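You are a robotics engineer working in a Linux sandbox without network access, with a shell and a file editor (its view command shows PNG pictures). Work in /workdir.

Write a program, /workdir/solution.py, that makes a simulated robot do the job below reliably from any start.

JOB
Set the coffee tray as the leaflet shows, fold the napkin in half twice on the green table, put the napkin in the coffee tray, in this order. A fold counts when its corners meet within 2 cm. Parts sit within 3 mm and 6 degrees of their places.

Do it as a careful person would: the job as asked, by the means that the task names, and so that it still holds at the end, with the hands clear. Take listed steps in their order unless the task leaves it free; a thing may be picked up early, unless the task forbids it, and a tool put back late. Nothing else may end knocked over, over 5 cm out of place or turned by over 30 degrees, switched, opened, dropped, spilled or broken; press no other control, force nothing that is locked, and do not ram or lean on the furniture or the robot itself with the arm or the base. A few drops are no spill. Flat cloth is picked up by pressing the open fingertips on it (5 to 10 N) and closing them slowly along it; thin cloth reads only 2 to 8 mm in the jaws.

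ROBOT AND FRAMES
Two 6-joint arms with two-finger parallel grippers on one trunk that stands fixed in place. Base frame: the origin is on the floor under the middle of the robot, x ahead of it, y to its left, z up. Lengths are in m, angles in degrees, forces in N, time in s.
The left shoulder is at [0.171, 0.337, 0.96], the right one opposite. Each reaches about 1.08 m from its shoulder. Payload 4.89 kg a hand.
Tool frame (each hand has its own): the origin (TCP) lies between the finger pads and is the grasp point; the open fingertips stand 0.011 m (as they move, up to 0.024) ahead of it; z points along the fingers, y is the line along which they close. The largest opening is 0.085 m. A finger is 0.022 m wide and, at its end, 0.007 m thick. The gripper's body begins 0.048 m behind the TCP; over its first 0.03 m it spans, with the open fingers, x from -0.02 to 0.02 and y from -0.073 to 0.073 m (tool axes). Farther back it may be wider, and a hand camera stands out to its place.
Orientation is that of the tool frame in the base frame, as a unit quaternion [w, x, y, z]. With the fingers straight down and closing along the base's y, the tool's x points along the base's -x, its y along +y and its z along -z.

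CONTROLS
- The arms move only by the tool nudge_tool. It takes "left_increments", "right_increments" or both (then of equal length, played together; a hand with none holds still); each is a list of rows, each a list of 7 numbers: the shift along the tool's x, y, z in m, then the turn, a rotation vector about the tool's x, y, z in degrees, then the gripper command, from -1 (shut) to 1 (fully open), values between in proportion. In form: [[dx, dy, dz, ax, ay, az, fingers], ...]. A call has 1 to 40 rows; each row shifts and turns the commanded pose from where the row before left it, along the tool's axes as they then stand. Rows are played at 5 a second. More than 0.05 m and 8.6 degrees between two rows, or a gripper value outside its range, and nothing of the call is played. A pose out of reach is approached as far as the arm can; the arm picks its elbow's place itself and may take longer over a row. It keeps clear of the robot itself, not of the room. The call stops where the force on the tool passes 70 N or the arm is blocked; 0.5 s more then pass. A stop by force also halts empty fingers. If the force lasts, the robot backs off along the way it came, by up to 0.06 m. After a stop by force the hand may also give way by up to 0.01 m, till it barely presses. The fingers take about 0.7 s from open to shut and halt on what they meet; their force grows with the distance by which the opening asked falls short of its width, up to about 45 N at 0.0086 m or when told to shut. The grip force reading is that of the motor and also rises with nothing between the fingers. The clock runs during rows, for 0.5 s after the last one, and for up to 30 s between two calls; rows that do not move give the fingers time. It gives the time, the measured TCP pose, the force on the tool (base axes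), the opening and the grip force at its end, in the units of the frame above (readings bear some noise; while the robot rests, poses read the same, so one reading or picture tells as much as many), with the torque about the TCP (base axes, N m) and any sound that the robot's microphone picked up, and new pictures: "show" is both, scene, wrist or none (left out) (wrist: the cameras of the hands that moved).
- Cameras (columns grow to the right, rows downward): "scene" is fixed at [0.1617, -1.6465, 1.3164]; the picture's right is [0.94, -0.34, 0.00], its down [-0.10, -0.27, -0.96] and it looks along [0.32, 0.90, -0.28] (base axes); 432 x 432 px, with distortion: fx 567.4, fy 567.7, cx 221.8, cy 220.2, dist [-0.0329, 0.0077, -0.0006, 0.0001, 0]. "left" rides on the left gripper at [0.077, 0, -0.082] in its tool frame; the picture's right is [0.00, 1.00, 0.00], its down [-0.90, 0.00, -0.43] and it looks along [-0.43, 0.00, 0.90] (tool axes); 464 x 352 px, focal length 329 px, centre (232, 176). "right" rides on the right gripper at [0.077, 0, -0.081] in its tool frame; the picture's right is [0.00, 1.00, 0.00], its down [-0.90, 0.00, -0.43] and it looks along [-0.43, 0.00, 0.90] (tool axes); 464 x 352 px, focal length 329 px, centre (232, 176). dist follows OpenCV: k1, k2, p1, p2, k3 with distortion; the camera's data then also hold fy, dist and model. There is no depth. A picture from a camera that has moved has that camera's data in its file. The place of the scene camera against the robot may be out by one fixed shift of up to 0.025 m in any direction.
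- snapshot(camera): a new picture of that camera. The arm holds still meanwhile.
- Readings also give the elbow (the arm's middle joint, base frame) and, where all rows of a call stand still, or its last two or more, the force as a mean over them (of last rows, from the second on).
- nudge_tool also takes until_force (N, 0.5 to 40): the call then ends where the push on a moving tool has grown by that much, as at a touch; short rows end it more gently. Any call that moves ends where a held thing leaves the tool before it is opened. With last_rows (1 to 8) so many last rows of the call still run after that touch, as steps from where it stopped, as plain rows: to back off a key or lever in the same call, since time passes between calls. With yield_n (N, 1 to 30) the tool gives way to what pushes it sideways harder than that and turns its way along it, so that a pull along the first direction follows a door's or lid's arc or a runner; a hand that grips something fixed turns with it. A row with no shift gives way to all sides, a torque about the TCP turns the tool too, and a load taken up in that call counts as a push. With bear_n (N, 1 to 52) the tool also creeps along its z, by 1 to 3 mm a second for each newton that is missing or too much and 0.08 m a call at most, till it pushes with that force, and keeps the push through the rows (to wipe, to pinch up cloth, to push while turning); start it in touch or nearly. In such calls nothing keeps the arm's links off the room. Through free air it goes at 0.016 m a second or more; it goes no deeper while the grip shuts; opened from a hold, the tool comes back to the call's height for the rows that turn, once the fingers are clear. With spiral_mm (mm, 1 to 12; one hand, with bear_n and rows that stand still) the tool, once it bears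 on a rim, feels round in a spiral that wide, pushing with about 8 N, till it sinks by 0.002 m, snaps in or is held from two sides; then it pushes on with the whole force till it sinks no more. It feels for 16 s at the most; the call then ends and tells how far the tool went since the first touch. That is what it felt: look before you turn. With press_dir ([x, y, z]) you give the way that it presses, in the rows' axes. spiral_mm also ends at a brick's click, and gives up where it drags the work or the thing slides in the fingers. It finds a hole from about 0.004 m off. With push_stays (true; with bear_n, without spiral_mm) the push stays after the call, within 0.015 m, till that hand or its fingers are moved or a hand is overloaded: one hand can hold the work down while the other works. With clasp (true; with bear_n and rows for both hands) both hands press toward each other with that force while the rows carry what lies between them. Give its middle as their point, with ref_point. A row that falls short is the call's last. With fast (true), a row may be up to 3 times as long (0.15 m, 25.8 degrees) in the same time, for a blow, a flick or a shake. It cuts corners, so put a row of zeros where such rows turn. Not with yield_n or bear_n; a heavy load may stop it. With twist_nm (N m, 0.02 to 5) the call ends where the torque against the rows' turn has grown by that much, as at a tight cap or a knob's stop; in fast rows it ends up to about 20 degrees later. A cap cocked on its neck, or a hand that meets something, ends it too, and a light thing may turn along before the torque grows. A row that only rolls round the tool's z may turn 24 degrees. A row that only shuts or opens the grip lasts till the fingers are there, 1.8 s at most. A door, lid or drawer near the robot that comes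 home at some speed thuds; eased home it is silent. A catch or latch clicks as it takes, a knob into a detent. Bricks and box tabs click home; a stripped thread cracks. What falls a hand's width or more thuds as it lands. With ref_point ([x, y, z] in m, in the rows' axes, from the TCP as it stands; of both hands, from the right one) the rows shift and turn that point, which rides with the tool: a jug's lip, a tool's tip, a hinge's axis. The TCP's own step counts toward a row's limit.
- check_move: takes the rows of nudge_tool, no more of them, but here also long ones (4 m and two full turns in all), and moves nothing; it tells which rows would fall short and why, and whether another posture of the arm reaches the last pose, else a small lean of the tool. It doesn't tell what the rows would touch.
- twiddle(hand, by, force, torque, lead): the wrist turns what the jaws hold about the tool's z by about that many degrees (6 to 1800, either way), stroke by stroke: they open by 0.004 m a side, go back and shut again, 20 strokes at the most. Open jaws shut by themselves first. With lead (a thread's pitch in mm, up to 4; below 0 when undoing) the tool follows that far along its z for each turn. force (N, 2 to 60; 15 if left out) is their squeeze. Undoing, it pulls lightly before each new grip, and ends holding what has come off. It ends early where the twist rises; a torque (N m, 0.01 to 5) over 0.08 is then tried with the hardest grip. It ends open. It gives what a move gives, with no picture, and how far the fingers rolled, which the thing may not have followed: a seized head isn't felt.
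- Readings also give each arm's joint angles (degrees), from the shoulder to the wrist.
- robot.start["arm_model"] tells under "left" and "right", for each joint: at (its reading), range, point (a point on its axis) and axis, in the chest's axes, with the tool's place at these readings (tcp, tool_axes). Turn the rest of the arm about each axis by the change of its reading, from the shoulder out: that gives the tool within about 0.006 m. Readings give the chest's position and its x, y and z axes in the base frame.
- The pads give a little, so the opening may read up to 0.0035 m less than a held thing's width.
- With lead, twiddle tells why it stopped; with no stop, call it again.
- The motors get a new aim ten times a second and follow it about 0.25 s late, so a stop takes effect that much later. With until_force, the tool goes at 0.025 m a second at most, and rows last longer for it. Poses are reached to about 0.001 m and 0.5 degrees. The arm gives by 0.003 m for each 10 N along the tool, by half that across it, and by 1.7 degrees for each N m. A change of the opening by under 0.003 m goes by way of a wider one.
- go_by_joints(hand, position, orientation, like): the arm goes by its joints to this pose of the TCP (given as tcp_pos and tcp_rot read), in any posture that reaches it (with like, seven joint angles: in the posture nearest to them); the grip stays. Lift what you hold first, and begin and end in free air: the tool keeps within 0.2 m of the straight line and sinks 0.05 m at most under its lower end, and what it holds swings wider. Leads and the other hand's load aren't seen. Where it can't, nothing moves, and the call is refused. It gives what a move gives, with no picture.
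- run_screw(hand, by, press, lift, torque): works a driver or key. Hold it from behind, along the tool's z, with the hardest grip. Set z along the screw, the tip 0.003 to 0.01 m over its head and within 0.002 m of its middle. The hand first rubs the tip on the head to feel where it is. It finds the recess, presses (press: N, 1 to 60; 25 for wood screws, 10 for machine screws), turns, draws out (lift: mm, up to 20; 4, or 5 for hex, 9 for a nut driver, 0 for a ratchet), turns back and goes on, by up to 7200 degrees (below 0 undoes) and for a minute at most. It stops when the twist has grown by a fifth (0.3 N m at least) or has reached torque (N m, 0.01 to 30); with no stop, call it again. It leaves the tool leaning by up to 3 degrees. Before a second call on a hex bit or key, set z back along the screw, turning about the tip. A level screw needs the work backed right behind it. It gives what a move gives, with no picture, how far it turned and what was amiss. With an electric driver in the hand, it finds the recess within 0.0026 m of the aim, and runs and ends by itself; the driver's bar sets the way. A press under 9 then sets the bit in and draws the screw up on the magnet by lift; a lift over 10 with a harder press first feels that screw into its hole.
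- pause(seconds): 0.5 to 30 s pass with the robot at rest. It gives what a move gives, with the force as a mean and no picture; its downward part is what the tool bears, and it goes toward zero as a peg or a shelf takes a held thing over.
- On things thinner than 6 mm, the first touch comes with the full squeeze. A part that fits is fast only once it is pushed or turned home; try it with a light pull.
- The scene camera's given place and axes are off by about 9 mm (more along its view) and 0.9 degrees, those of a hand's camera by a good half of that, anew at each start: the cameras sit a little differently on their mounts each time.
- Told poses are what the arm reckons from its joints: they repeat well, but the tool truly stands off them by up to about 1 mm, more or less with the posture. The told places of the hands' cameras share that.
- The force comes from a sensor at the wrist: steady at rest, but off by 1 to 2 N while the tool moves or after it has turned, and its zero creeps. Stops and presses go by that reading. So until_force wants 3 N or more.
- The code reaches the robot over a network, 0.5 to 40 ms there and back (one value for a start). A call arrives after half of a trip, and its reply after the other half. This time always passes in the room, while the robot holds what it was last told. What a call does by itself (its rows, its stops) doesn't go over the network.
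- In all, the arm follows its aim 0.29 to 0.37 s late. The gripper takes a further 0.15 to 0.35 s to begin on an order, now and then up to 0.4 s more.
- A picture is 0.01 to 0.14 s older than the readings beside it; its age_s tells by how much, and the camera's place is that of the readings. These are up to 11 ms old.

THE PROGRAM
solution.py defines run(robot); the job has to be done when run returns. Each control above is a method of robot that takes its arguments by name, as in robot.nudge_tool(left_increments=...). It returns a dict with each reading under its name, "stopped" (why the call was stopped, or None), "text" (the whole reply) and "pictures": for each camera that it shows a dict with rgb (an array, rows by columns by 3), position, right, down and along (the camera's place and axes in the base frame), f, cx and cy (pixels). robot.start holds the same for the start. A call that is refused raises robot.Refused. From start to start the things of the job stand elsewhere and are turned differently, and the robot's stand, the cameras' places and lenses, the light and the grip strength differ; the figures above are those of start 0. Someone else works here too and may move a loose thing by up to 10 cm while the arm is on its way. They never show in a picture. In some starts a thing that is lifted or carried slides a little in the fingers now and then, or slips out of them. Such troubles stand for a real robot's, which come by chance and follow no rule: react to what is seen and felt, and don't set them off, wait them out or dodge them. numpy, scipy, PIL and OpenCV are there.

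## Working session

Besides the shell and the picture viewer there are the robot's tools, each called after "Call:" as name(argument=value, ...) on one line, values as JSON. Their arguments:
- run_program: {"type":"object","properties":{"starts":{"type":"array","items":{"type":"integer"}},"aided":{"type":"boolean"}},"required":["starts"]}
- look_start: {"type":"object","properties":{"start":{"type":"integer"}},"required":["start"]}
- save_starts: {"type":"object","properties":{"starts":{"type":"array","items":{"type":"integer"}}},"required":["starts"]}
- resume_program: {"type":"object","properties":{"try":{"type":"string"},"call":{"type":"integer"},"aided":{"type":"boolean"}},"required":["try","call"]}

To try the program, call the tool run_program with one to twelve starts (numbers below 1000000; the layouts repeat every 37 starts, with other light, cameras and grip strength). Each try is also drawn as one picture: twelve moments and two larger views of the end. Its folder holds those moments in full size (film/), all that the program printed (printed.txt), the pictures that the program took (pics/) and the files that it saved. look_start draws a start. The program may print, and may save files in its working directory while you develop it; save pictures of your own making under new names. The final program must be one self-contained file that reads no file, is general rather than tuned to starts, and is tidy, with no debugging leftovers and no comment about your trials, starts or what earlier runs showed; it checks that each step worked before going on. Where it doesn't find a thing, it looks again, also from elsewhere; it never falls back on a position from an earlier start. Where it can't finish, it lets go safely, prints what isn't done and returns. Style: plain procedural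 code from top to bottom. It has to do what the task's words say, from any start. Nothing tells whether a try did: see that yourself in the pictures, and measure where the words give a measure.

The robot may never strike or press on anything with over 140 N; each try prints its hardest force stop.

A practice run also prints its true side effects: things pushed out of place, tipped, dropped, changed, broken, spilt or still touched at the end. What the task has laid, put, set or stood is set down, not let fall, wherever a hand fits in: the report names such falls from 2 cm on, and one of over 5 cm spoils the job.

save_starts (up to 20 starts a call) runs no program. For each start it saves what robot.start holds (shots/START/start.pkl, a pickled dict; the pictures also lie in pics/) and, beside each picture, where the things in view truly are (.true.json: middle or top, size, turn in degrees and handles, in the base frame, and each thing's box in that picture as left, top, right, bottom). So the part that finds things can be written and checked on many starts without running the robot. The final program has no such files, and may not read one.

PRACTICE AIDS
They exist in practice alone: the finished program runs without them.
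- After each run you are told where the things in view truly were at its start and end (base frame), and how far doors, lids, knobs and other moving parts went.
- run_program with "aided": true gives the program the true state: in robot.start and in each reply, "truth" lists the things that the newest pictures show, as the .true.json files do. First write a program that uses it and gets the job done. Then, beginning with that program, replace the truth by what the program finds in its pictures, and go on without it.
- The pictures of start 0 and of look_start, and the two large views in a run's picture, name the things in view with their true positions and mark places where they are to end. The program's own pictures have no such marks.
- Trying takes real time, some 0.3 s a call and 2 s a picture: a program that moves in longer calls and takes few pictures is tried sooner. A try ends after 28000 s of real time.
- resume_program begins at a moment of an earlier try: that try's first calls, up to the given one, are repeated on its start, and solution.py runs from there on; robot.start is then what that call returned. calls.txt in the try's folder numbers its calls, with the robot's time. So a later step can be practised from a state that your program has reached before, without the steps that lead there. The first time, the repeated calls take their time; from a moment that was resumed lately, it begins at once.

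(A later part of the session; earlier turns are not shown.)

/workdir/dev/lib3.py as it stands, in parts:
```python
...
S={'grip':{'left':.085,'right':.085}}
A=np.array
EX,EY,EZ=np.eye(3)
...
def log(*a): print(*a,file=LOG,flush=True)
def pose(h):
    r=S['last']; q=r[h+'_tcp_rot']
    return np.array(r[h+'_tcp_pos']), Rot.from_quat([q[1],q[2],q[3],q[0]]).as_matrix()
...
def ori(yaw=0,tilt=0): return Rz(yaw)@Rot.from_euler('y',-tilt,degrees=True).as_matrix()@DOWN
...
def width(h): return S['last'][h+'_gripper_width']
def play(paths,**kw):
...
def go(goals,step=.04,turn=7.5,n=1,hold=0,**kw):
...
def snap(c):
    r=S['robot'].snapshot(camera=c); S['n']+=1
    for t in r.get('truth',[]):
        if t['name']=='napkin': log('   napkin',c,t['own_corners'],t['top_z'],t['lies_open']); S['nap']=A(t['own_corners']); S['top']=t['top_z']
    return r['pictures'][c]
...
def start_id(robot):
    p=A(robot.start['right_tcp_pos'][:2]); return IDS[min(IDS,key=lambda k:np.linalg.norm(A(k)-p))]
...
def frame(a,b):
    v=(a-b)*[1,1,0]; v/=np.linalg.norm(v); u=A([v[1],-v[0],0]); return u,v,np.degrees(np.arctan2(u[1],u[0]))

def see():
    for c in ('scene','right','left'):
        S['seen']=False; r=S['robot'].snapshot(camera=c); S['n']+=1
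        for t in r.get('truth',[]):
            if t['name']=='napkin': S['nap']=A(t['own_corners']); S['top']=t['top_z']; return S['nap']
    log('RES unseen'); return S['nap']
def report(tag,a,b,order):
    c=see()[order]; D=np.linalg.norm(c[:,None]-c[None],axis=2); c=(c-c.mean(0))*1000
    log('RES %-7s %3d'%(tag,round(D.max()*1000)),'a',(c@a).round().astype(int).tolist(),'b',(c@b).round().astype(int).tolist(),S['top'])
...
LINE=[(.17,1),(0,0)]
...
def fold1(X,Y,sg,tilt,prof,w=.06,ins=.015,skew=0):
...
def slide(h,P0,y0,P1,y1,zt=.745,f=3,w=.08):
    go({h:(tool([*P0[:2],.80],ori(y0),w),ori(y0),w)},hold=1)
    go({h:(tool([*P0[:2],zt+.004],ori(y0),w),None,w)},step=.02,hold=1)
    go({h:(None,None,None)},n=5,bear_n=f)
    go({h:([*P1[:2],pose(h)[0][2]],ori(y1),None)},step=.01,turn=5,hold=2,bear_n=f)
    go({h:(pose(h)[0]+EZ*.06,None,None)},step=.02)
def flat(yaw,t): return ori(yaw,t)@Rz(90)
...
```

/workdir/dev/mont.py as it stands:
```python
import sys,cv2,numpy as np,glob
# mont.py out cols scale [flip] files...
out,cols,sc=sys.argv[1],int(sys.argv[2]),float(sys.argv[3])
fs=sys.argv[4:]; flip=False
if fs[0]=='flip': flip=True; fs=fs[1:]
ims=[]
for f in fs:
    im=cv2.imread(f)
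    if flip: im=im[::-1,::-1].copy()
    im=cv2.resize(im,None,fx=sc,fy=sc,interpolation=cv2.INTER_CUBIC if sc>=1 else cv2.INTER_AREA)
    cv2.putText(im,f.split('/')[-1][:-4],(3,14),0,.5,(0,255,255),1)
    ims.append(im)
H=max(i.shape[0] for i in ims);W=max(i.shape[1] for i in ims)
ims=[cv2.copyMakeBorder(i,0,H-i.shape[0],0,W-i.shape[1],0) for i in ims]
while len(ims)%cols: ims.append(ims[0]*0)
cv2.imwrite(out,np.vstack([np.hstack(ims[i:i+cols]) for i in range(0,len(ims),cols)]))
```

Call:
run_program(starts=[4,11,5,20,21,9,6,15,27,18,23,28], aided=true)

```text
start 4: the program ran to its end; ended at 130 s after 58 calls; force stops 0; side effects: none; picture: runs/017_start4/film.png
truly, at the start (base frame, m): coffee beaker middle [0.879, 0.397, 0.768], turned 55.0 degrees; coffee beaker middle [0.665, 0.362, 0.768], turned -83.0 degrees; coffee beaker middle [0.697, 0.251, 0.768], turned -93.0 degrees; sugar pot middle [0.786, 0.253, 0.763], turned 154.0 degrees; sugar pot lid middle [0.724, 0.571, 0.755], turned 120.0 degrees; milk carafe middle [0.725, 0.436, 0.783], turned -12.0 degrees; napkin middle [0.768, 0.038, 0.74], its own corners [[0.599, 0.182, 0.741], [0.624, -0.12, 0.741], [0.927, -0.1, 0.741], [0.902, 0.201, 0.741]], 100% lying open; coffee tray top [0.791, -0.311, 0.746], turned -90.0 degrees; coffee tray middle [0.76, -0.28, 0.749], turned -90.0 degrees
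truly, at the end (base frame, m): coffee beaker middle [0.879, 0.397, 0.768], turned 55.0 degrees; coffee beaker middle [0.665, 0.362, 0.768], turned -83.0 degrees; coffee beaker middle [0.697, 0.251, 0.768], turned -93.0 degrees; sugar pot middle [0.786, 0.253, 0.763], turned 154.0 degrees; sugar pot lid middle [0.724, 0.571, 0.755], turned 120.0 degrees; milk carafe middle [0.725, 0.436, 0.783], turned -12.0 degrees; napkin middle [0.763, -0.339, 0.757], its own corners [[0.758, -0.356, 0.747], [0.792, -0.373, 0.748], [0.701, -0.398, 0.747], [0.693, -0.365, 0.748]], 26% lying open; green table top [0.935, 0.03, 0.74], turned -90.0 degrees; coffee tray top [0.791, -0.311, 0.746], turned -90.0 degrees; coffee tray middle [0.76, -0.28, 0.749], turned -90.0 degrees

start 11: the program ran to its end; ended at 129 s after 58 calls; force stops 0; side effects: none; picture: runs/017_start11/film.png
truly, at the start (base frame, m): coffee beaker middle [0.64, 0.257, 0.768], turned 98.0 degrees; coffee beaker middle [0.613, 0.377, 0.768], turned 143.0 degrees; coffee beaker middle [0.704, 0.511, 0.768], turned -69.0 degrees; sugar pot middle [0.798, 0.389, 0.763], turned -154.0 degrees; sugar pot lid middle [0.809, 0.523, 0.755], turned -113.0 degrees; milk carafe middle [0.743, 0.266, 0.783], turned 41.0 degrees; napkin middle [0.746, 0.03, 0.74], its own corners [[0.585, 0.182, 0.741], [0.594, -0.12, 0.741], [0.897, -0.116, 0.741], [0.888, 0.186, 0.741]], 100% lying open; green table top [0.935, 0.03, 0.74], turned -90.0 degrees; coffee tray top [0.791, -0.311, 0.746], turned -90.0 degrees; coffee tray middle [0.76, -0.28, 0.749], turned -90.0 degrees
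truly, at the end (base frame, m): coffee beaker middle [0.64, 0.257, 0.768], turned 98.0 degrees; coffee beaker middle [0.613, 0.377, 0.768], turned 143.0 degrees; coffee beaker middle [0.704, 0.511, 0.768], turned -69.0 degrees; sugar pot middle [0.798, 0.389, 0.763], turned -154.0 degrees; sugar pot lid middle [0.809, 0.523, 0.755], turned -113.0 degrees; milk carafe middle [0.743, 0.266, 0.783], turned 41.0 degrees; napkin middle [0.78, -0.334, 0.752], its own corners [[0.745, -0.433, 0.759], [0.754, -0.396, 0.757], [0.725, -0.413, 0.747], [0.712, -0.4, 0.747]], 28% lying open; green table top [0.935, 0.03, 0.74], turned -90.0 degrees; coffee tray top [0.791, -0.311, 0.746], turned -90.0 degrees; coffee tray middle [0.76, -0.28, 0.749], turned -90.0 degrees

start 5: the program ran to its end; ended at 141 s after 58 calls; force stops 0; side effects: none; picture: runs/017_start5/film.png
truly, at the start (base frame, m): coffee beaker middle [0.716, 0.305, 0.768], turned 140.0 degrees; coffee beaker middle [0.683, 0.422, 0.768], turned 45.0 degrees; coffee beaker middle [0.925, 0.299, 0.768], turned -42.0 degrees; sugar pot middle [0.803, 0.244, 0.763], turned 65.0 degrees; sugar pot lid middle [0.844, 0.389, 0.755], turned -82.0 degrees; milk carafe middle [0.691, 0.541, 0.783], turned 127.0 degrees; napkin middle [0.805, 0.057, 0.74], its own corners [[0.657, 0.222, 0.741], [0.641, -0.08, 0.741], [0.944, -0.101, 0.741], [0.959, 0.201, 0.741]], 100% lying open; green table top [0.935, 0.03, 0.74], turned -90.0 degrees; coffee tray top [0.791, -0.311, 0.746], turned -90.0 degrees; coffee tray middle [0.76, -0.28, 0.749], turned -90.0 degrees
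truly, at the end (base frame, m): coffee beaker middle [0.716, 0.305, 0.768], turned 140.0 degrees; coffee beaker middle [0.683, 0.422, 0.768], turned 45.0 degrees; coffee beaker middle [0.925, 0.299, 0.768], turned -42.0 degrees; sugar pot middle [0.803, 0.244, 0.763], turned 65.0 degrees; sugar pot lid middle [0.844, 0.389, 0.755], turned -82.0 degrees; milk carafe middle [0.691, 0.541, 0.783], turned 127.0 degrees; napkin middle [0.783, -0.32, 0.762], its own corners [[0.779, -0.346, 0.747], [0.747, -0.341, 0.764], [0.748, -0.159, 0.758], [0.719, -0.394, 0.747]], 26% lying open; green table top [0.935, 0.03, 0.74], turned -90.0 degrees; coffee tray middle [0.76, -0.28, 0.749], turned -90.0 degrees

start 20: the program ran to its end; ended at 130 s after 58 calls; force stops 0; side effects: none; picture: runs/017_start20/film.png
truly, at the start (base frame, m): coffee beaker middle [0.864, 0.248, 0.768], turned 139.0 degrees; coffee beaker middle [0.665, 0.444, 0.768], turned -169.0 degrees; coffee beaker middle [0.75, 0.464, 0.768], turned 158.0 degrees; sugar pot middle [0.669, 0.292, 0.763], turned 75.0 degrees; sugar pot lid middle [0.781, 0.244, 0.755], turned 24.0 degrees; milk carafe middle [0.852, 0.388, 0.783], turned -55.0 degrees; napkin middle [0.789, 0.029, 0.74], its own corners [[0.627, 0.18, 0.741], [0.638, -0.122, 0.741], [0.941, -0.117, 0.741], [0.93, 0.186, 0.741]], 100% lying open; green table top [0.935, 0.03, 0.74], turned -90.0 degrees; coffee tray top [0.791, -0.311, 0.746], turned -90.0 degrees; coffee tray middle [0.76, -0.28, 0.749], turned -90.0 degrees
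truly, at the end (base frame, m): coffee beaker middle [0.864, 0.248, 0.768], turned 139.0 degrees; coffee beaker middle [0.665, 0.444, 0.768], turned -169.0 degrees; coffee beaker middle [0.75, 0.464, 0.768], turned 158.0 degrees; sugar pot middle [0.669, 0.292, 0.763], turned 75.0 degrees; sugar pot lid middle [0.781, 0.244, 0.755], turned 24.0 degrees; milk carafe middle [0.852, 0.388, 0.783], turned -55.0 degrees; napkin middle [0.795, -0.362, 0.759], its own corners [[0.723, -0.432, 0.757], [0.73, -0.414, 0.746], [0.722, -0.378, 0.755], [0.712, -0.411, 0.759]], 25% lying open; green table top [0.935, 0.03, 0.74], turned -90.0 degrees; coffee tray top [0.791, -0.311, 0.746], turned -90.0 degrees; coffee tray middle [0.76, -0.28, 0.749], turned -90.0 degrees

start 21: the program ran to its end; ended at 132 s after 58 calls; force stops 0; side effects: none; picture: runs/017_start21/film.png
truly, at the start (base frame, m): coffee beaker middle [0.757, 0.416, 0.768], turned 123.0 degrees; coffee beaker middle [0.623, 0.264, 0.768], turned 176.0 degrees; coffee beaker middle [0.729, 0.527, 0.768], turned -159.0 degrees; sugar pot middle [0.875, 0.366, 0.763], turned 179.0 degrees; sugar pot lid middle [0.936, 0.513, 0.755], turned -81.0 degrees; milk carafe middle [0.766, 0.311, 0.783], turned 138.0 degrees; napkin middle [0.819, 0.059, 0.741], its own corners [[0.641, 0.19, 0.741], [0.688, -0.109, 0.741], [0.988, -0.066, 0.742], [0.942, 0.231, 0.741]], 100% lying open; green table top [0.935, 0.03, 0.74], turned -90.0 degrees; coffee tray top [0.791, -0.311, 0.746], turned -90.0 degrees; coffee tray middle [0.76, -0.28, 0.749], turned -90.0 degrees
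truly, at the end (base frame, m): coffee beaker middle [0.757, 0.416, 0.768], turned 123.0 degrees; coffee beaker middle [0.623, 0.264, 0.768], turned 176.0 degrees; coffee beaker middle [0.729, 0.527, 0.768], turned -159.0 degrees; sugar pot middle [0.875, 0.366, 0.763], turned 179.0 degrees; sugar pot lid middle [0.936, 0.513, 0.755], turned -81.0 degrees; milk carafe middle [0.766, 0.311, 0.783], turned 138.0 degrees; napkin middle [0.798, -0.341, 0.759], its own corners [[0.839, -0.392, 0.749], [0.867, -0.413, 0.752], [0.869, -0.405, 0.749], [0.858, -0.404, 0.751]], 25% lying open; coffee tray top [0.791, -0.311, 0.746], turned -90.0 degrees; coffee tray middle [0.76, -0.28, 0.749], turned -90.0 degrees

start 9: the program ran to its end; ended at 126 s after 59 calls; force stops 0; side effects: none; picture: runs/017_start9/film.png
truly, at the start (base frame, m): coffee beaker middle [0.642, 0.37, 0.768], turned -168.0 degrees; coffee beaker middle [0.714, 0.285, 0.768], turned 173.0 degrees; coffee beaker middle [0.733, 0.206, 0.768], turned 114.0 degrees; sugar pot middle [0.854, 0.248, 0.763], turned 171.0 degrees; sugar pot lid middle [0.765, 0.455, 0.755], turned 45.0 degrees; milk carafe middle [0.869, 0.414, 0.783], turned -48.0 degrees; napkin middle [0.786, 0.004, 0.74], its own corners [[0.622, 0.154, 0.741], [0.636, -0.148, 0.741], [0.94, -0.14, 0.741], [0.926, 0.162, 0.741]], 100% lying open; green table top [0.935, -0.02, 0.74], turned -90.0 degrees; coffee tray top [0.791, -0.361, 0.746], turned -90.0 degrees; coffee tray middle [0.76, -0.33, 0.749], turned -90.0 degrees
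truly, at the end (base frame, m): coffee beaker middle [0.642, 0.37, 0.768], turned -168.0 degrees; coffee beaker middle [0.714, 0.285, 0.768], turned 173.0 degrees; coffee beaker middle [0.733, 0.206, 0.768], turned 114.0 degrees; sugar pot middle [0.854, 0.248, 0.763], turned 171.0 degrees; sugar pot lid middle [0.765, 0.455, 0.755], turned 45.0 degrees; milk carafe middle [0.869, 0.414, 0.783], turned -48.0 degrees; napkin middle [0.795, -0.387, 0.752], its own corners [[0.862, -0.464, 0.756], [0.847, -0.46, 0.757], [0.874, -0.445, 0.749], [0.874, -0.449, 0.749]], 28% lying open; green table top [0.935, -0.02, 0.74], turned -90.0 degrees; coffee tray top [0.791, -0.361, 0.746], turned -90.0 degrees; coffee tray middle [0.76, -0.33, 0.749], turned -90.0 degrees

start 6: the program ran to its end; ended at 121 s after 58 calls; force stops 0; side effects: none; picture: runs/017_start6/film.png
truly, at the start (base frame, m): coffee beaker middle [0.766, 0.453, 0.768], turned -93.0 degrees; coffee beaker middle [0.768, 0.21, 0.768], turned 80.0 degrees; coffee beaker middle [0.66, 0.215, 0.768], turned -172.0 degrees; sugar pot middle [0.944, 0.26, 0.763], turned -73.0 degrees; sugar pot lid middle [0.642, 0.415, 0.755], turned 172.0 degrees; milk carafe middle [0.821, 0.334, 0.783], turned 144.0 degrees; napkin middle [0.758, -0.018, 0.74], its own corners [[0.598, 0.136, 0.741], [0.604, -0.167, 0.741], [0.908, -0.166, 0.741], [0.902, 0.137, 0.741]], 100% lying open; green table top [0.935, -0.02, 0.74], turned -90.0 degrees; coffee tray top [0.791, -0.361, 0.746], turned -90.0 degrees; coffee tray middle [0.76, -0.33, 0.749], turned -90.0 degrees
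truly, at the end (base frame, m): coffee beaker middle [0.766, 0.453, 0.768], turned -93.0 degrees; coffee beaker middle [0.768, 0.21, 0.768], turned 80.0 degrees; coffee beaker middle [0.66, 0.215, 0.768], turned -172.0 degrees; sugar pot middle [0.944, 0.26, 0.763], turned -73.0 degrees; sugar pot lid middle [0.642, 0.415, 0.755], turned 172.0 degrees; milk carafe middle [0.821, 0.334, 0.783], turned 144.0 degrees; napkin middle [0.792, -0.379, 0.762], its own corners [[0.853, -0.438, 0.754], [0.855, -0.427, 0.752], [0.866, -0.412, 0.747], [0.838, -0.417, 0.747]], 18% lying open; green table top [0.935, -0.02, 0.74], turned -90.0 degrees; coffee tray top [0.791, -0.361, 0.746], turned -90.0 degrees; coffee tray middle [0.76, -0.33, 0.749], turned -90.0 degrees

start 15: the program ran to its end; ended at 127 s after 58 calls; force stops 0; side effects: none; picture: runs/017_start15/film.png
truly, at the start (base frame, m): coffee beaker middle [0.759, 0.24, 0.768], turned -17.0 degrees; coffee beaker middle [0.628, 0.317, 0.768], turned 89.0 degrees; coffee beaker middle [0.709, 0.477, 0.768], turned -53.0 degrees; sugar pot middle [1.004, 0.287, 0.763], turned 30.0 degrees; sugar pot lid middle [0.64, 0.219, 0.755], turned -126.0 degrees; milk carafe middle [0.743, 0.387, 0.783], turned -102.0 degrees; napkin middle [0.765, 0.018, 0.74], its own corners [[0.607, 0.173, 0.741], [0.61, -0.129, 0.741], [0.914, -0.131, 0.741], [0.91, 0.171, 0.741]], 100% lying open; green table top [0.935, -0.02, 0.74], turned -90.0 degrees; coffee tray middle [0.76, -0.33, 0.749], turned -90.0 degrees
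truly, at the end (base frame, m): coffee beaker middle [0.759, 0.24, 0.768], turned -17.0 degrees; coffee beaker middle [0.628, 0.317, 0.768], turned 89.0 degrees; coffee beaker middle [0.709, 0.477, 0.768], turned -53.0 degrees; sugar pot middle [1.004, 0.287, 0.763], turned 30.0 degrees; sugar pot lid middle [0.64, 0.219, 0.755], turned -126.0 degrees; milk carafe middle [0.743, 0.387, 0.783], turned -102.0 degrees; napkin middle [0.8, -0.382, 0.758], its own corners [[0.863, -0.444, 0.747], [0.833, -0.464, 0.747], [0.874, -0.441, 0.748], [0.874, -0.426, 0.747]], 23% lying open; green table top [0.935, -0.02, 0.74], turned -90.0 degrees; coffee tray top [0.791, -0.361, 0.746], turned -90.0 degrees; coffee tray middle [0.76, -0.33, 0.749], turned -90.0 degrees; leaflet middle [1.059, -0.103, 0.873], turned -91.0 degrees

start 27: the program ran to its end; ended at 129 s after 58 calls; force stops 0; side effects: none; picture: runs/017_start27/film.png
truly, at the start (base frame, m): coffee beaker middle [0.646, 0.304, 0.768], turned 40.0 degrees; coffee beaker middle [0.578, 0.2, 0.768], turned -154.0 degrees; coffee beaker middle [0.846, 0.221, 0.768], turned -107.0 degrees; sugar pot middle [0.906, 0.362, 0.763], turned -23.0 degrees; sugar pot lid middle [0.811, 0.364, 0.755], turned 43.0 degrees; milk carafe middle [0.696, 0.195, 0.783], turned 172.0 degrees; napkin middle [0.759, 0.014, 0.74], its own corners [[0.592, 0.159, 0.741], [0.613, -0.142, 0.741], [0.917, -0.126, 0.741], [0.895, 0.176, 0.741]], 100% lying open; green table top [0.935, -0.02, 0.74], turned -90.0 degrees; coffee tray middle [0.76, -0.33, 0.749], turned -90.0 degrees
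truly, at the end (base frame, m): coffee beaker middle [0.646, 0.304, 0.768], turned 40.0 degrees; coffee beaker middle [0.578, 0.2, 0.768], turned -154.0 degrees; coffee beaker middle [0.846, 0.221, 0.768], turned -107.0 degrees; sugar pot middle [0.906, 0.362, 0.763], turned -23.0 degrees; sugar pot lid middle [0.811, 0.364, 0.755], turned 43.0 degrees; milk carafe middle [0.696, 0.195, 0.783], turned 172.0 degrees; napkin middle [0.817, -0.389, 0.76], its own corners [[0.841, -0.482, 0.763], [0.865, -0.444, 0.749], [0.879, -0.462, 0.747], [0.864, -0.458, 0.749]], 22% lying open; green table top [0.935, -0.02, 0.74], turned -90.0 degrees; coffee tray top [0.791, -0.362, 0.746], turned -90.0 degrees; coffee tray middle [0.76, -0.331, 0.749], turned -90.0 degrees

start 18: the program ran to its end; ended at 146 s after 58 calls; force stops 0; side effects: none; picture: runs/017_start18/film.png
truly, at the start (base frame, m): coffee beaker middle [0.874, 0.324, 0.768], turned -153.0 degrees; coffee beaker middle [0.67, 0.245, 0.768], turned -64.0 degrees; coffee beaker middle [0.792, 0.196, 0.768], turned -27.0 degrees; sugar pot middle [0.76, 0.321, 0.763], turned 103.0 degrees; sugar pot lid middle [0.757, 0.427, 0.755], turned -135.0 degrees; milk carafe middle [0.631, 0.353, 0.783], turned -115.0 degrees; napkin middle [0.779, -0.009, 0.74], its own corners [[0.613, 0.138, 0.741], [0.632, -0.164, 0.741], [0.935, -0.15, 0.741], [0.916, 0.151, 0.741]], 100% lying open; green table top [0.935, -0.02, 0.74], turned -90.0 degrees; coffee tray top [0.791, -0.361, 0.746], turned -90.0 degrees; coffee tray middle [0.76, -0.33, 0.749], turned -90.0 degrees
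truly, at the end (base frame, m): coffee beaker middle [0.874, 0.324, 0.768], turned -153.0 degrees; coffee beaker middle [0.67, 0.245, 0.768], turned -64.0 degrees; coffee beaker middle [0.792, 0.196, 0.768], turned -27.0 degrees; sugar pot middle [0.76, 0.321, 0.763], turned 103.0 degrees; sugar pot lid middle [0.757, 0.427, 0.755], turned -135.0 degrees; milk carafe middle [0.631, 0.353, 0.783], turned -115.0 degrees; napkin middle [0.795, -0.411, 0.762], its own corners [[0.848, -0.435, 0.757], [0.858, -0.452, 0.747], [0.847, -0.45, 0.747], [0.833, -0.44, 0.751]], 23% lying open; coffee tray top [0.791, -0.363, 0.746], turned -90.0 degrees; coffee tray middle [0.76, -0.332, 0.749], turned -90.0 degrees

start 23: the program ran to its end; ended at 129 s after 58 calls; force stops 0; side effects: none; picture: runs/017_start23/film.png
truly, at the start (base frame, m): coffee beaker middle [0.912, 0.297, 0.768], turned -89.0 degrees; coffee beaker middle [0.845, 0.39, 0.768], turned 0.0 degrees; coffee beaker middle [0.652, 0.259, 0.768], turned -167.0 degrees; sugar pot middle [0.818, 0.225, 0.763], turned 117.0 degrees; sugar pot lid middle [0.679, 0.45, 0.755], turned 99.0 degrees; milk carafe middle [0.75, 0.358, 0.783], turned 115.0 degrees; napkin middle [0.786, 0.004, 0.74], its own corners [[0.622, 0.154, 0.741], [0.636, -0.148, 0.741], [0.94, -0.14, 0.741], [0.926, 0.162, 0.741]], 100% lying open; green table top [0.935, -0.02, 0.74], turned -90.0 degrees; coffee tray top [0.791, -0.361, 0.746], turned -90.0 degrees; coffee tray middle [0.76, -0.33, 0.749], turned -90.0 degrees
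truly, at the end (base frame, m): coffee beaker middle [0.912, 0.297, 0.768], turned -89.0 degrees; coffee beaker middle [0.845, 0.39, 0.768], turned 0.0 degrees; coffee beaker middle [0.652, 0.259, 0.768], turned -167.0 degrees; sugar pot middle [0.818, 0.225, 0.763], turned 117.0 degrees; sugar pot lid middle [0.679, 0.45, 0.755], turned 99.0 degrees; milk carafe middle [0.75, 0.358, 0.783], turned 115.0 degrees; napkin middle [0.766, -0.382, 0.756], its own corners [[0.698, -0.469, 0.764], [0.757, -0.46, 0.747], [0.745, -0.448, 0.747], [0.698, -0.461, 0.748]], 27% lying open; green table top [0.935, -0.02, 0.74], turned -90.0 degrees; coffee tray top [0.791, -0.363, 0.746], turned -90.0 degrees; coffee tray middle [0.76, -0.332, 0.749], turned -90.0 degrees

start 28: the program ran to its end; ended at 124 s after 58 calls; force stops 0; side effects: none; picture: runs/017_start28/film.png
truly, at the start (base frame, m): coffee beaker middle [0.758, 0.214, 0.768], turned -87.0 degrees; coffee beaker middle [0.652, 0.226, 0.768], turned -94.0 degrees; coffee beaker middle [0.627, 0.3, 0.768], turned -172.0 degrees; sugar pot middle [0.85, 0.217, 0.763], turned 109.0 degrees; sugar pot lid middle [0.909, 0.333, 0.755], turned 116.0 degrees; milk carafe middle [0.944, 0.426, 0.783], turned 4.0 degrees; napkin middle [0.802, -0.007, 0.74], its own corners [[0.644, 0.149, 0.741], [0.646, -0.153, 0.741], [0.95, -0.157, 0.741], [0.948, 0.146, 0.741]], 100% lying open; green table top [0.935, -0.02, 0.74], turned -90.0 degrees; coffee tray top [0.791, -0.361, 0.746], turned -90.0 degrees; coffee tray middle [0.76, -0.33, 0.749], turned -90.0 degrees
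truly, at the end (base frame, m): coffee beaker middle [0.758, 0.214, 0.768], turned -87.0 degrees; coffee beaker middle [0.652, 0.226, 0.768], turned -94.0 degrees; coffee beaker middle [0.627, 0.3, 0.768], turned -172.0 degrees; sugar pot middle [0.85, 0.217, 0.763], turned 109.0 degrees; sugar pot lid middle [0.909, 0.333, 0.755], turned 116.0 degrees; milk carafe middle [0.944, 0.426, 0.783], turned 4.0 degrees; napkin middle [0.797, -0.389, 0.753], its own corners [[0.854, -0.467, 0.762], [0.862, -0.46, 0.755], [0.867, -0.453, 0.752], [0.862, -0.461, 0.754]], 27% lying open; green table top [0.935, -0.02, 0.74], turned -90.0 degrees; coffee tray top [0.791, -0.361, 0.746], turned -90.0 degrees; coffee tray middle [0.76, -0.33, 0.749], turned -90.0 degrees
```

```bash
cd /workdir; for s in 4 11 5 20 23 21 9 6 15 27 18 28; do grep -h RES runs/017_start$s/log.txt | cut -c5-120; done
```

```text
4 A (20, 20) 55 0.04
width [0.002, 0.002]
fold1 [ 1. -8.  1.] [ 0. -8.  0.] 0.759
width [0.0125, 0.0017]
hang    113 a [11, 0, -22, 11] b [-36, 32, 47, -44] 0.903
fold2   143 a [-46, -5, -9, 60] b [-68, 58, 68, -58] 0.774
slid    144 a [-34, -5, -10, 50] b [-73, 59, 69, -54] 0.774
clamp 0.0079 over 22
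clamped 148 a [-22, 7, 4, 12] b [-76, 57, 70, -53] 0.775
hang2   105 a [-16, 1, 22, -6] b [-45, 30, 30, -14] 1.004
laid    100 a [-3, 28, -6, -19] b [-56, 36, 44, -26] 0.784
tray     99 a [0, 25, -8, -17] b [-56, 35, 43, -22] 0.784
11 A (20, 20) 55 0.06
width [0.0019, 0.0019]
fold1 [-2. -6.  1.] [ 2. -6.  0.] 0.759
width [0.0101, 0.0029]
hang     55 a [8, -4, -12, 8] b [-12, 19, 6, -13] 0.902
fold2    68 a [-7, -12, -8, 27] b [-33, 35, 17, -19] 0.767
slid     66 a [-6, -12, -9, 27] b [-27, 33, 15, -20] 0.762
clamp 0.0079 over 24
clamped  67 a [-11, -9, -4, 25] b [-31, 33, 16, -18] 0.763
hang2    83 a [12, 29, -11, -32] b [-32, 28, 18, -13] 1.014
laid     54 a [-17, 14, -15, 20] b [-20, 3, 25, -9] 0.779
tray     48 a [-15, 2, -10, 22] b [-20, 9, 22, -11] 0.766
5 A (0, 30) 45 0.04
width [0.002, 0.002]
fold1 [-1. -6.  1.] [ 2. -5.  0.] 0.759
width [0.01, 0.002]
hang    167 a [8, -2, -14, 8] b [11, 49, 27, -88] 0.904
fold2   176 a [-48, 1, 10, 37] b [2, 62, 42, -106] 0.774
slid    177 a [-29, -24, 18, 33] b [-20, 60, 40, -80] 0.776
clamp 0.0076 over -8
clamped 146 a [-27, -22, 28, 20] b [-30, 55, 36, -62] 0.777
hang2   245 a [-54, 164, -71, -37] b [9, -26, 16, 1] 1.039
laid    239 a [37, -154, 83, 34] b [0, 0, 29, -28] 0.807
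tray    237 a [31, -151, 84, 36] b [1, 0, 29, -31] 0.806
20 A (0, 30) 45 0.06
width [0.0023, 0.002]
fold1 [ 0. -7.  1.] [ 3. -6.  0.] 0.759
width [0.0032, 0.0017]
hang     40 a [5, 3, -15, 7] b [-2, -3, 6, -1] 0.9
fold2    39 a [-13, -14, 4, 24] b [-10, -3, 9, 4] 0.784
slid     37 a [-5, -13, 4, 14] b [-12, -1, 8, 6] 0.772
clamp 0.0081 over 22
clamped  51 a [-4, -5, 11, -2] b [-11, 3, 6, 3] 0.778
hang2    44 a [10, 4, -27, 14] b [-8, 3, 5, 0] 1.017
laid     47 a [-7, -14, 12, 10] b [-9, 4, 9, -6] 0.79
tray     54 a [5, -31, 2, 23] b [-8, 0, 10, -1] 0.78
23 A (0, 0) 60 0.025
width [0.002, 0.002]
fold1 [ 0. -8.  1.] [ 1. -6.  1.] 0.759
width [0.0031, 0.0017]
hang     45 a [6, 4, -17, 7] b [-16, -17, 18, 15] 0.9
fold2    57 a [1, -11, -4, 14] b [-30, -22, 27, 24] 0.774
slid     55 a [1, -11, -3, 13] b [-28, -21, 25, 25] 0.771
clamp 0.0071 over 31
clamped  54 a [-3, -12, -1, 15] b [-28, -20, 24, 24] 0.771
hang2    53 a [-6, 0, -2, 6] b [-27, -19, 26, 20] 0.995
laid     54 a [-4, -14, 1, 16] b [-27, -20, 24, 23] 0.777
tray     62 a [1, -12, 2, 9] b [-32, -20, 27, 27] 0.776
21 B (20, 10) 55 0.04
width [0.002, 0.002]
fold1 [ 8. -7.  0.] [ 6. -4.  0.] 0.756
width [0.0044, 0.0015]
hang     39 a [2, -1, -3, 2] b [6, 15, -5, -15] 0.902
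fold2    29 a [2, -17, 6, 8] b [-10, 10, 5, -6] 0.775
slid     33 a [0, -19, 8, 10] b [-7, 5, 6, -4] 0.775
clamp 0.0064 over 22
clamped  39 a [0, -19, 8, 11] b [0, -12, 10, 3] 0.773
hang2    40 a [1, 8, -10, 0] b [-1, -19, 8, 10] 1.006
laid     38 a [-1, -18, 7, 10] b [0, -12, 10, 3] 0.793
tray     35 a [0, -19, 9, 11] b [1, -11, 9, 1] 0.791
9 B (20, 10) 55 0.06
width [0.0024, 0.0019]
fold1 [ 7. -7.  0.] [ 5. -4.  0.] 0.757
width [0.0049, 0.0032]
hang     40 a [8, 2, -21, 9] b [-3, 13, 2, -12] 0.902
fold2    30 a [10, -3, -18, 10] b [-6, 12, 2, -9] 0.777
slid     30 a [10, -3, -16, 11] b [-6, 11, 3, -9] 0.776
clamp 0.0067 over 32
clamped  30 a [10, -3, -16, 11] b [-5, 10, 1, -7] 0.777
hang2    33 a [5, 7, -17, 5] b [11, -12, -11, 12] 0.993
laid     33 a [10, -6, -16, 12] b [-2, 15, -1, -11] 0.775
tray     32 a [10, -2, -17, 10] b [-6, 10, 6, -10] 0.771
6 B (45, 0) 45 0.04
width [0.002, 0.002]
fold1 [ 8. -6.  0.] [ 5. -4.  0.] 0.757
width [0.004, 0.004]
hang     33 a [11, -13, -9, 11] b [-8, 14, 2, -8] 0.903
fold2    40 a [10, -14, -7, 11] b [-16, 15, 6, -5] 0.772
slid     39 a [6, -10, -7, 10] b [-18, 18, 8, -8] 0.773
clamp 0.004 over -5
clamped  37 a [8, -11, -8, 11] b [-17, 15, 8, -7] 0.773
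hang2    35 a [16, -13, -10, 6] b [7, -10, -6, 10] 1.019
laid     28 a [-16, 3, 3, 11] b [-3, 10, 4, -12] 0.792
tray     30 a [-15, 0, 2, 13] b [-6, 15, 4, -12] 0.792
15 B (45, 0) 45 0.06
width [0.002, 0.0023]
fold1 [ 8. -7.  0.] [ 5. -5.  0.] 0.758
width [0.0043, 0.0017]
hang     41 a [8, 3, -17, 8] b [-3, 4, 4, -6] 0.905
fold2    43 a [11, -1, -21, 10] b [-13, 0, 17, -4] 0.773
slid     60 a [10, 1, -21, 11] b [-22, -2, 25, -2] 0.772
clamp 0.0076 over 16
clamped  43 a [11, 1, -25, 12] b [-15, 2, 7, 5] 0.772
hang2    41 a [8, -1, 4, -12] b [11, 1, -24, 13] 1.01
laid     38 a [10, 0, -21, 11] b [-7, 8, 3, -3] 0.783
tray     56 a [13, 2, -28, 13] b [-18, 0, 20, -3] 0.783
27 B (0, 0) 60 0.025
width [0.0022, 0.0022]
fold1 [ 8. -7.  0.] [ 6. -5.  0.] 0.758
width [0.0029, 0.0043]
hang     71 a [17, -4, -14, 0] b [1, 26, -16, -11] 0.903
fold2    49 a [2, -19, 3, 14] b [-7, 23, -20, 3] 0.777
slid     46 a [4, -20, 2, 15] b [-6, 20, -17, 4] 0.773
clamp 0.0065 over 34
clamped  40 a [3, -20, 1, 16] b [-5, 15, -14, 5] 0.773
hang2    38 a [5, -11, 6, 0] b [3, -20, 1, 16] 0.998
laid     38 a [3, -19, 0, 15] b [-5, 15, -13, 3] 0.797
tray     47 a [2, -21, 3, 17] b [-3, 21, -17, 1] 0.797
18 B (35, 20) 60 0.05
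width [0.002, 0.002]
fold1 [ 7. -6.  0.] [ 6. -4.  0.] 0.757
width [0.0029, 0.0016]
hang     52 a [11, 0, -4, -5] b [-19, 5, 7, 8] 0.905
fold2    62 a [-29, -13, 22, 20] b [-17, -17, 18, 17] 0.774
slid     65 a [-30, -14, 24, 21] b [-9, -11, 11, 10] 0.774
clamp 0.0072 over 22
clamped  45 a [-20, -5, 12, 13] b [-4, -4, 6, 1] 0.777
hang2    43 a [-17, -19, 17, 19] b [-14, 0, 5, 9] 1.013
laid     21 a [-8, 6, 2, 0] b [-6, -5, 8, 2] 0.793
tray     28 a [-14, 1, 11, 0] b [-4, -9, 8, 6] 0.793
28 B (35, 20) 55 0.05
width [0.0019, 0.0019]
fold1 [ 8. -6.  0.] [ 3. -5.  0.] 0.756
width [0.0031, 0.0031]
hang     23 a [1, 0, -7, 5] b [-1, 11, 0, -10] 0.903
fold2    25 a [0, -5, -1, 6] b [-2, 13, -2, -9] 0.764
slid     26 a [-1, -5, 0, 5] b [0, 11, -1, -8] 0.764
clamp 0.0071 over 31
clamped  25 a [-1, -7, 0, 7] b [2, -2, 3, -2] 0.766
hang2    25 a [-4, 16, -7, -4] b [-1, -7, 1, 7] 0.997
laid     25 a [0, -7, 0, 7] b [3, -2, 3, -3] 0.778
tray     22 a [1, -7, 1, 6] b [1, 7, 0, -7] 0.768
```

```bash
cd /workdir; ls runs/017_start21/pics; python dev/mont.py dev/m.png 4 0.8 flip $(for s in 21 9 6 15 27 18 28 20; do ls runs/017_start$s/pics/*right.png | head -1; done)
```

```text
000_left.json
000_left.png
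000_right.json
000_right.png
000_scene.json
000_scene.png
019_scene.json
019_scene.png
033_scene.json
033_scene.png
043_scene.json
043_scene.png
044_right.json
044_right.png
051_scene.json
051_scene.png
056_right.json
056_right.png
059_scene.json
059_scene.png
063_scene.json
063_scene.png
068_scene.json
068_scene.png
074_scene.json
074_scene.png
075_right.json
075_right.png
```

View /workdir/dev/m.png

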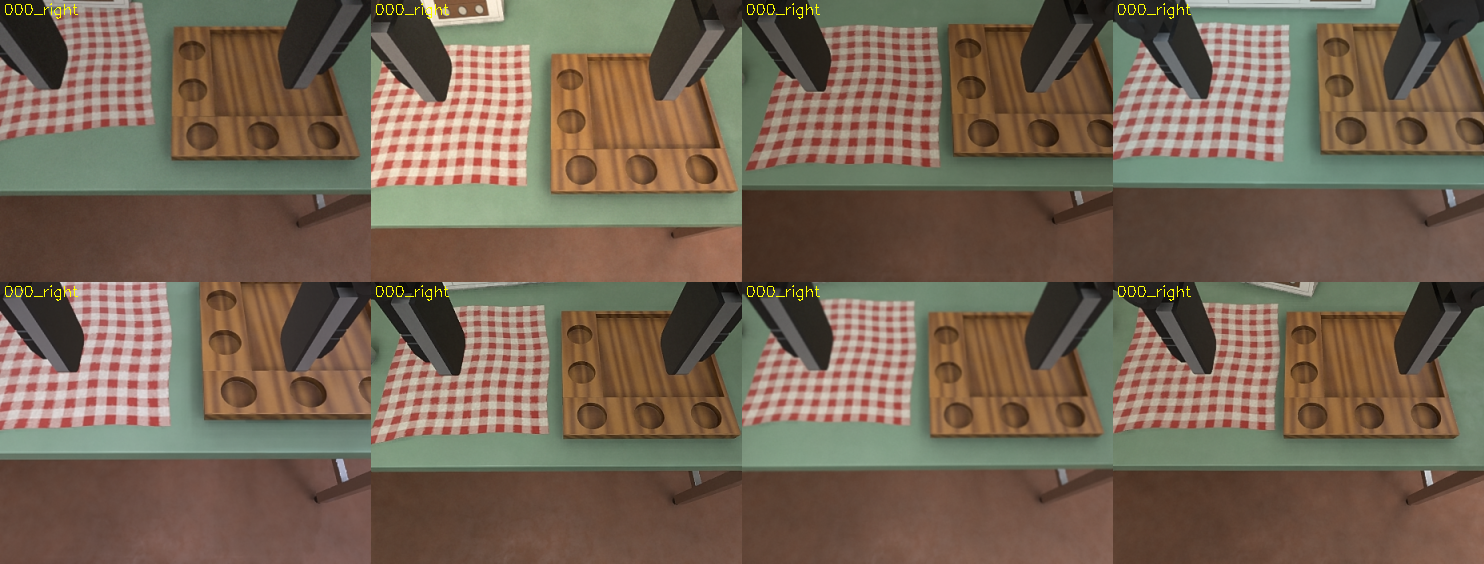

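```bash
cd /workdir; python dev/mont.py dev/m.png 4 0.8 flip $(for s in 21 9 6 15 27 18 28 20; do ls runs/017_start$s/pics/*right.png | sed -n 2p; done) $(for s in 21 9 28 18; do ls runs/017_start$s/pics/*right.png | tail -1; done)
```

```text
(no output)
```

View /workdir/dev/m.png

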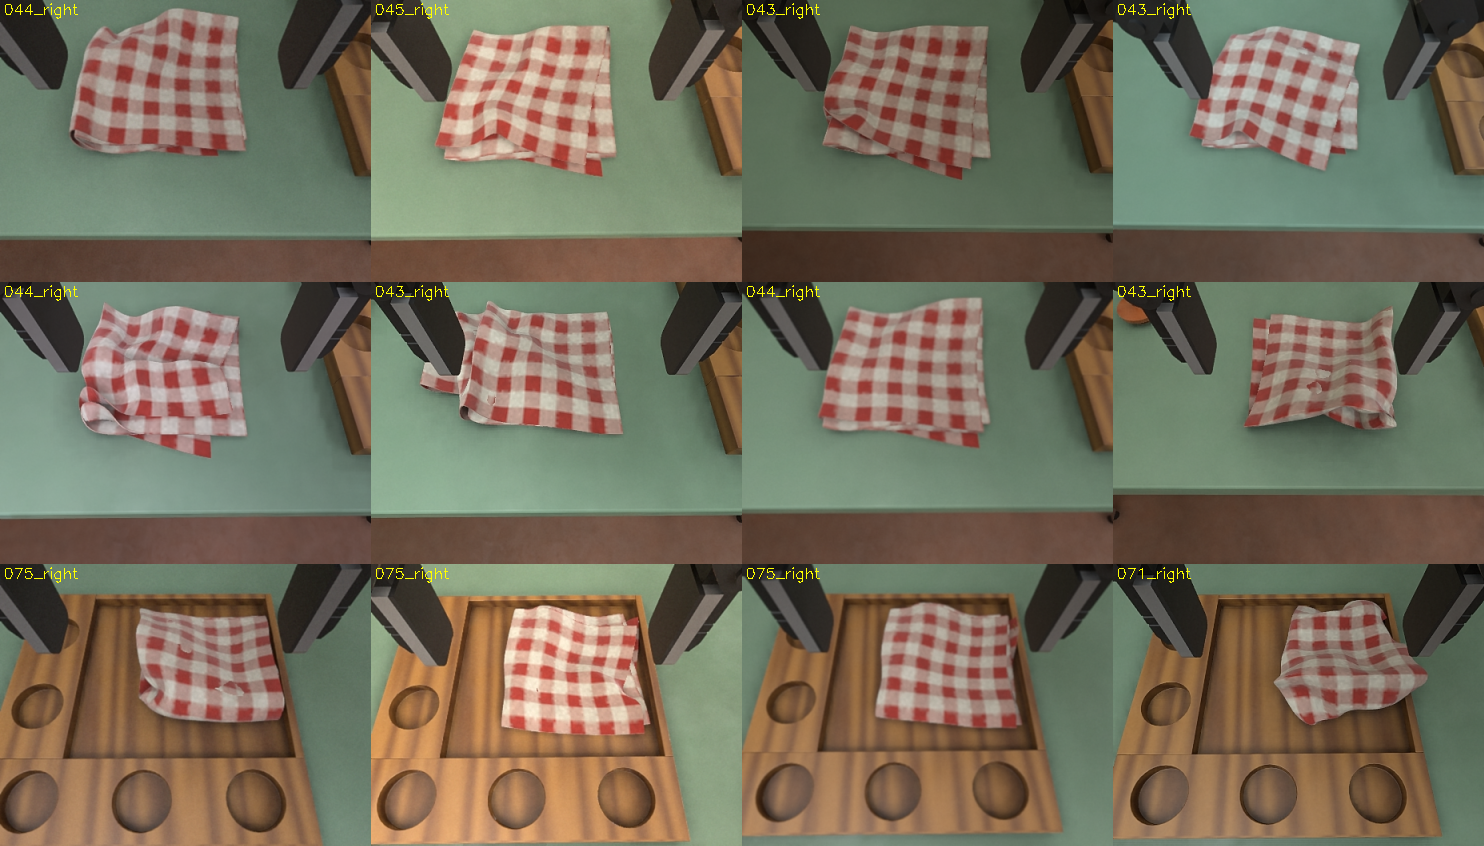

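```bash
cd /workdir; cat >> dev/lib3.py <<'E'
def poly(h,pts,R,step=.012,hold=0,w=0):
    # fingertip path through pts
    p,Q=pose(h); p=p+Q[:,2]*.024; out=[]
    for q in pts:
        q=A(q,float); n=max(1,int(np.ceil(np.linalg.norm(q-p)/step)))
        out+=[(p+(q-p)*(i+1)/n-R[:,2]*.024,R,w) for i in range(n)]; p=q
    return play({h:out+out[-1:]*hold})
def clamp(h,P,R):
    p=A(P)-R[:,2]*.024
    go({h:(p+[-.06,0,.1],R,.085)}); go({h:(p+[-.06,0,0],R,.085)},step=.025); go({h:(p,R,.085)},step=.015,hold=1)
    go({h:(None,None,0)},n=8,hold=3); log('RES clamp',width(h))
def unclamp(h,out=.05,wo=.018,flat=0):
    p,R=pose(h); n=R[:,1]*np.sign(R[2,1]); w0=width(h)
    play({h:[(p+n*(w-w0)/2,R,w) for w in (.009,.013,wo,wo)]})
    d=-R[:,2]*[1,1,1-flat]; d/=np.linalg.norm(d)
    go({h:(pose(h)[0]+d*out,None,None)},step=.008)
    go({h:(pose(h)[0]+EZ*.1,None,None)})
E
cat dev/lib3.py > solution.py; cat >> solution.py <<'E'
def main(robot):
    s=start_id(robot); tr=S['tray']; F=tr[0]-.175; TL=tr[1]+.143; h='right'
    turn,off,bulge,lt={4:(90,.075,.5,60),11:(90,.05,.5,60),5:(90,.03,.5,60),20:(-90,.075,1,60),21:(-90,.05,1,60),9:(-90,.03,1,60),6:(90,.06,0,60),15:(-90,.06,.5,70)}[s]
    log('RES',s,turn,off,bulge,lt)
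    Y=TL+.175
    fold1(F+.09,Y,-1,25,LINE)
    c=S['nap']; a,b=(c[0]+c[3])/2,(c[1]+c[2])/2; u,v,yaw=frame(a,b); C=(a+b)/2-u*.076
    go({'left':([.55,Y+.35,.97],ori(),.085)})
    slide(h,C,yaw,[F-.03+.1515,Y],turn,zt=.742)
    c=see(); top,bot=([0,3],[1,2]) if turn>0 else ([1,2],[0,3]); b=EY*np.sign(turn)
    Kt,Kb=c[top].mean(0),c[bot].mean(0)
    log('RES turned',((c[3]-c[0])*1000).round(),((c[2]-c[1])*1000).round(),((Kb-Kt)*1000).round(),'over',round((F-Kt[0])*1000),S['top'])
    go({h:([F+.0,Y,1.0],ori(),.085)}); snap('right')
    R=flat(0,lt); P=A([F-.002,(Kt-b*off)[1],.743]); over=P[0]-Kt[0]; L=.303-over
    clamp(h,P,R); y=P[1]
    go({'left':([F-.03,Y+.27,.93],ori(-90,30),.085)})
    poly(h,[[F+.02,y,.80],[F+.03,y,.74+L+.015]],R,step=.015,hold=4)
    c=see(); log('RES hang',((c-pose(h)[0]-R[:,2]*.024)*1000).round()[top+bot].tolist())
    poly(h,[[F+.09,y,.74+L-.025],[F+.19,y,.74+.135]],R,hold=2)
    c=see(); snap('left'); log('RES apex',((c-[F,y,.74])*1000).round()[top+bot].tolist())
    Kb=c[bot].mean(0); E=A([Kb[0]+over-.002,(Kb-b*off)[1],.756]); X=Kb[0]+.14; r=X-E[0]
    pts=[]
    for t in np.radians(np.linspace(0,90,7)):
        k=bulge+(1-bulge)/(np.sin(t)+np.cos(t))
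        pts.append([X-r*k*np.sin(t),E[1],E[2]+(r+.005)*k*np.cos(t)])
    poly(h,pts,R,hold=2); order=[bot[1],bot[0],top[0],top[1]]
    report('placed',-EX,b,order); snap('left')
    unclamp(h)
    go({'left':([.55,Y+.35,.97],ori(),.085)})
    go({h:([F+.02,Y,.9],ori(),.085)})
    report('fold2',-EX,b,order); snap('right')
E
```

```text
(no output)
```

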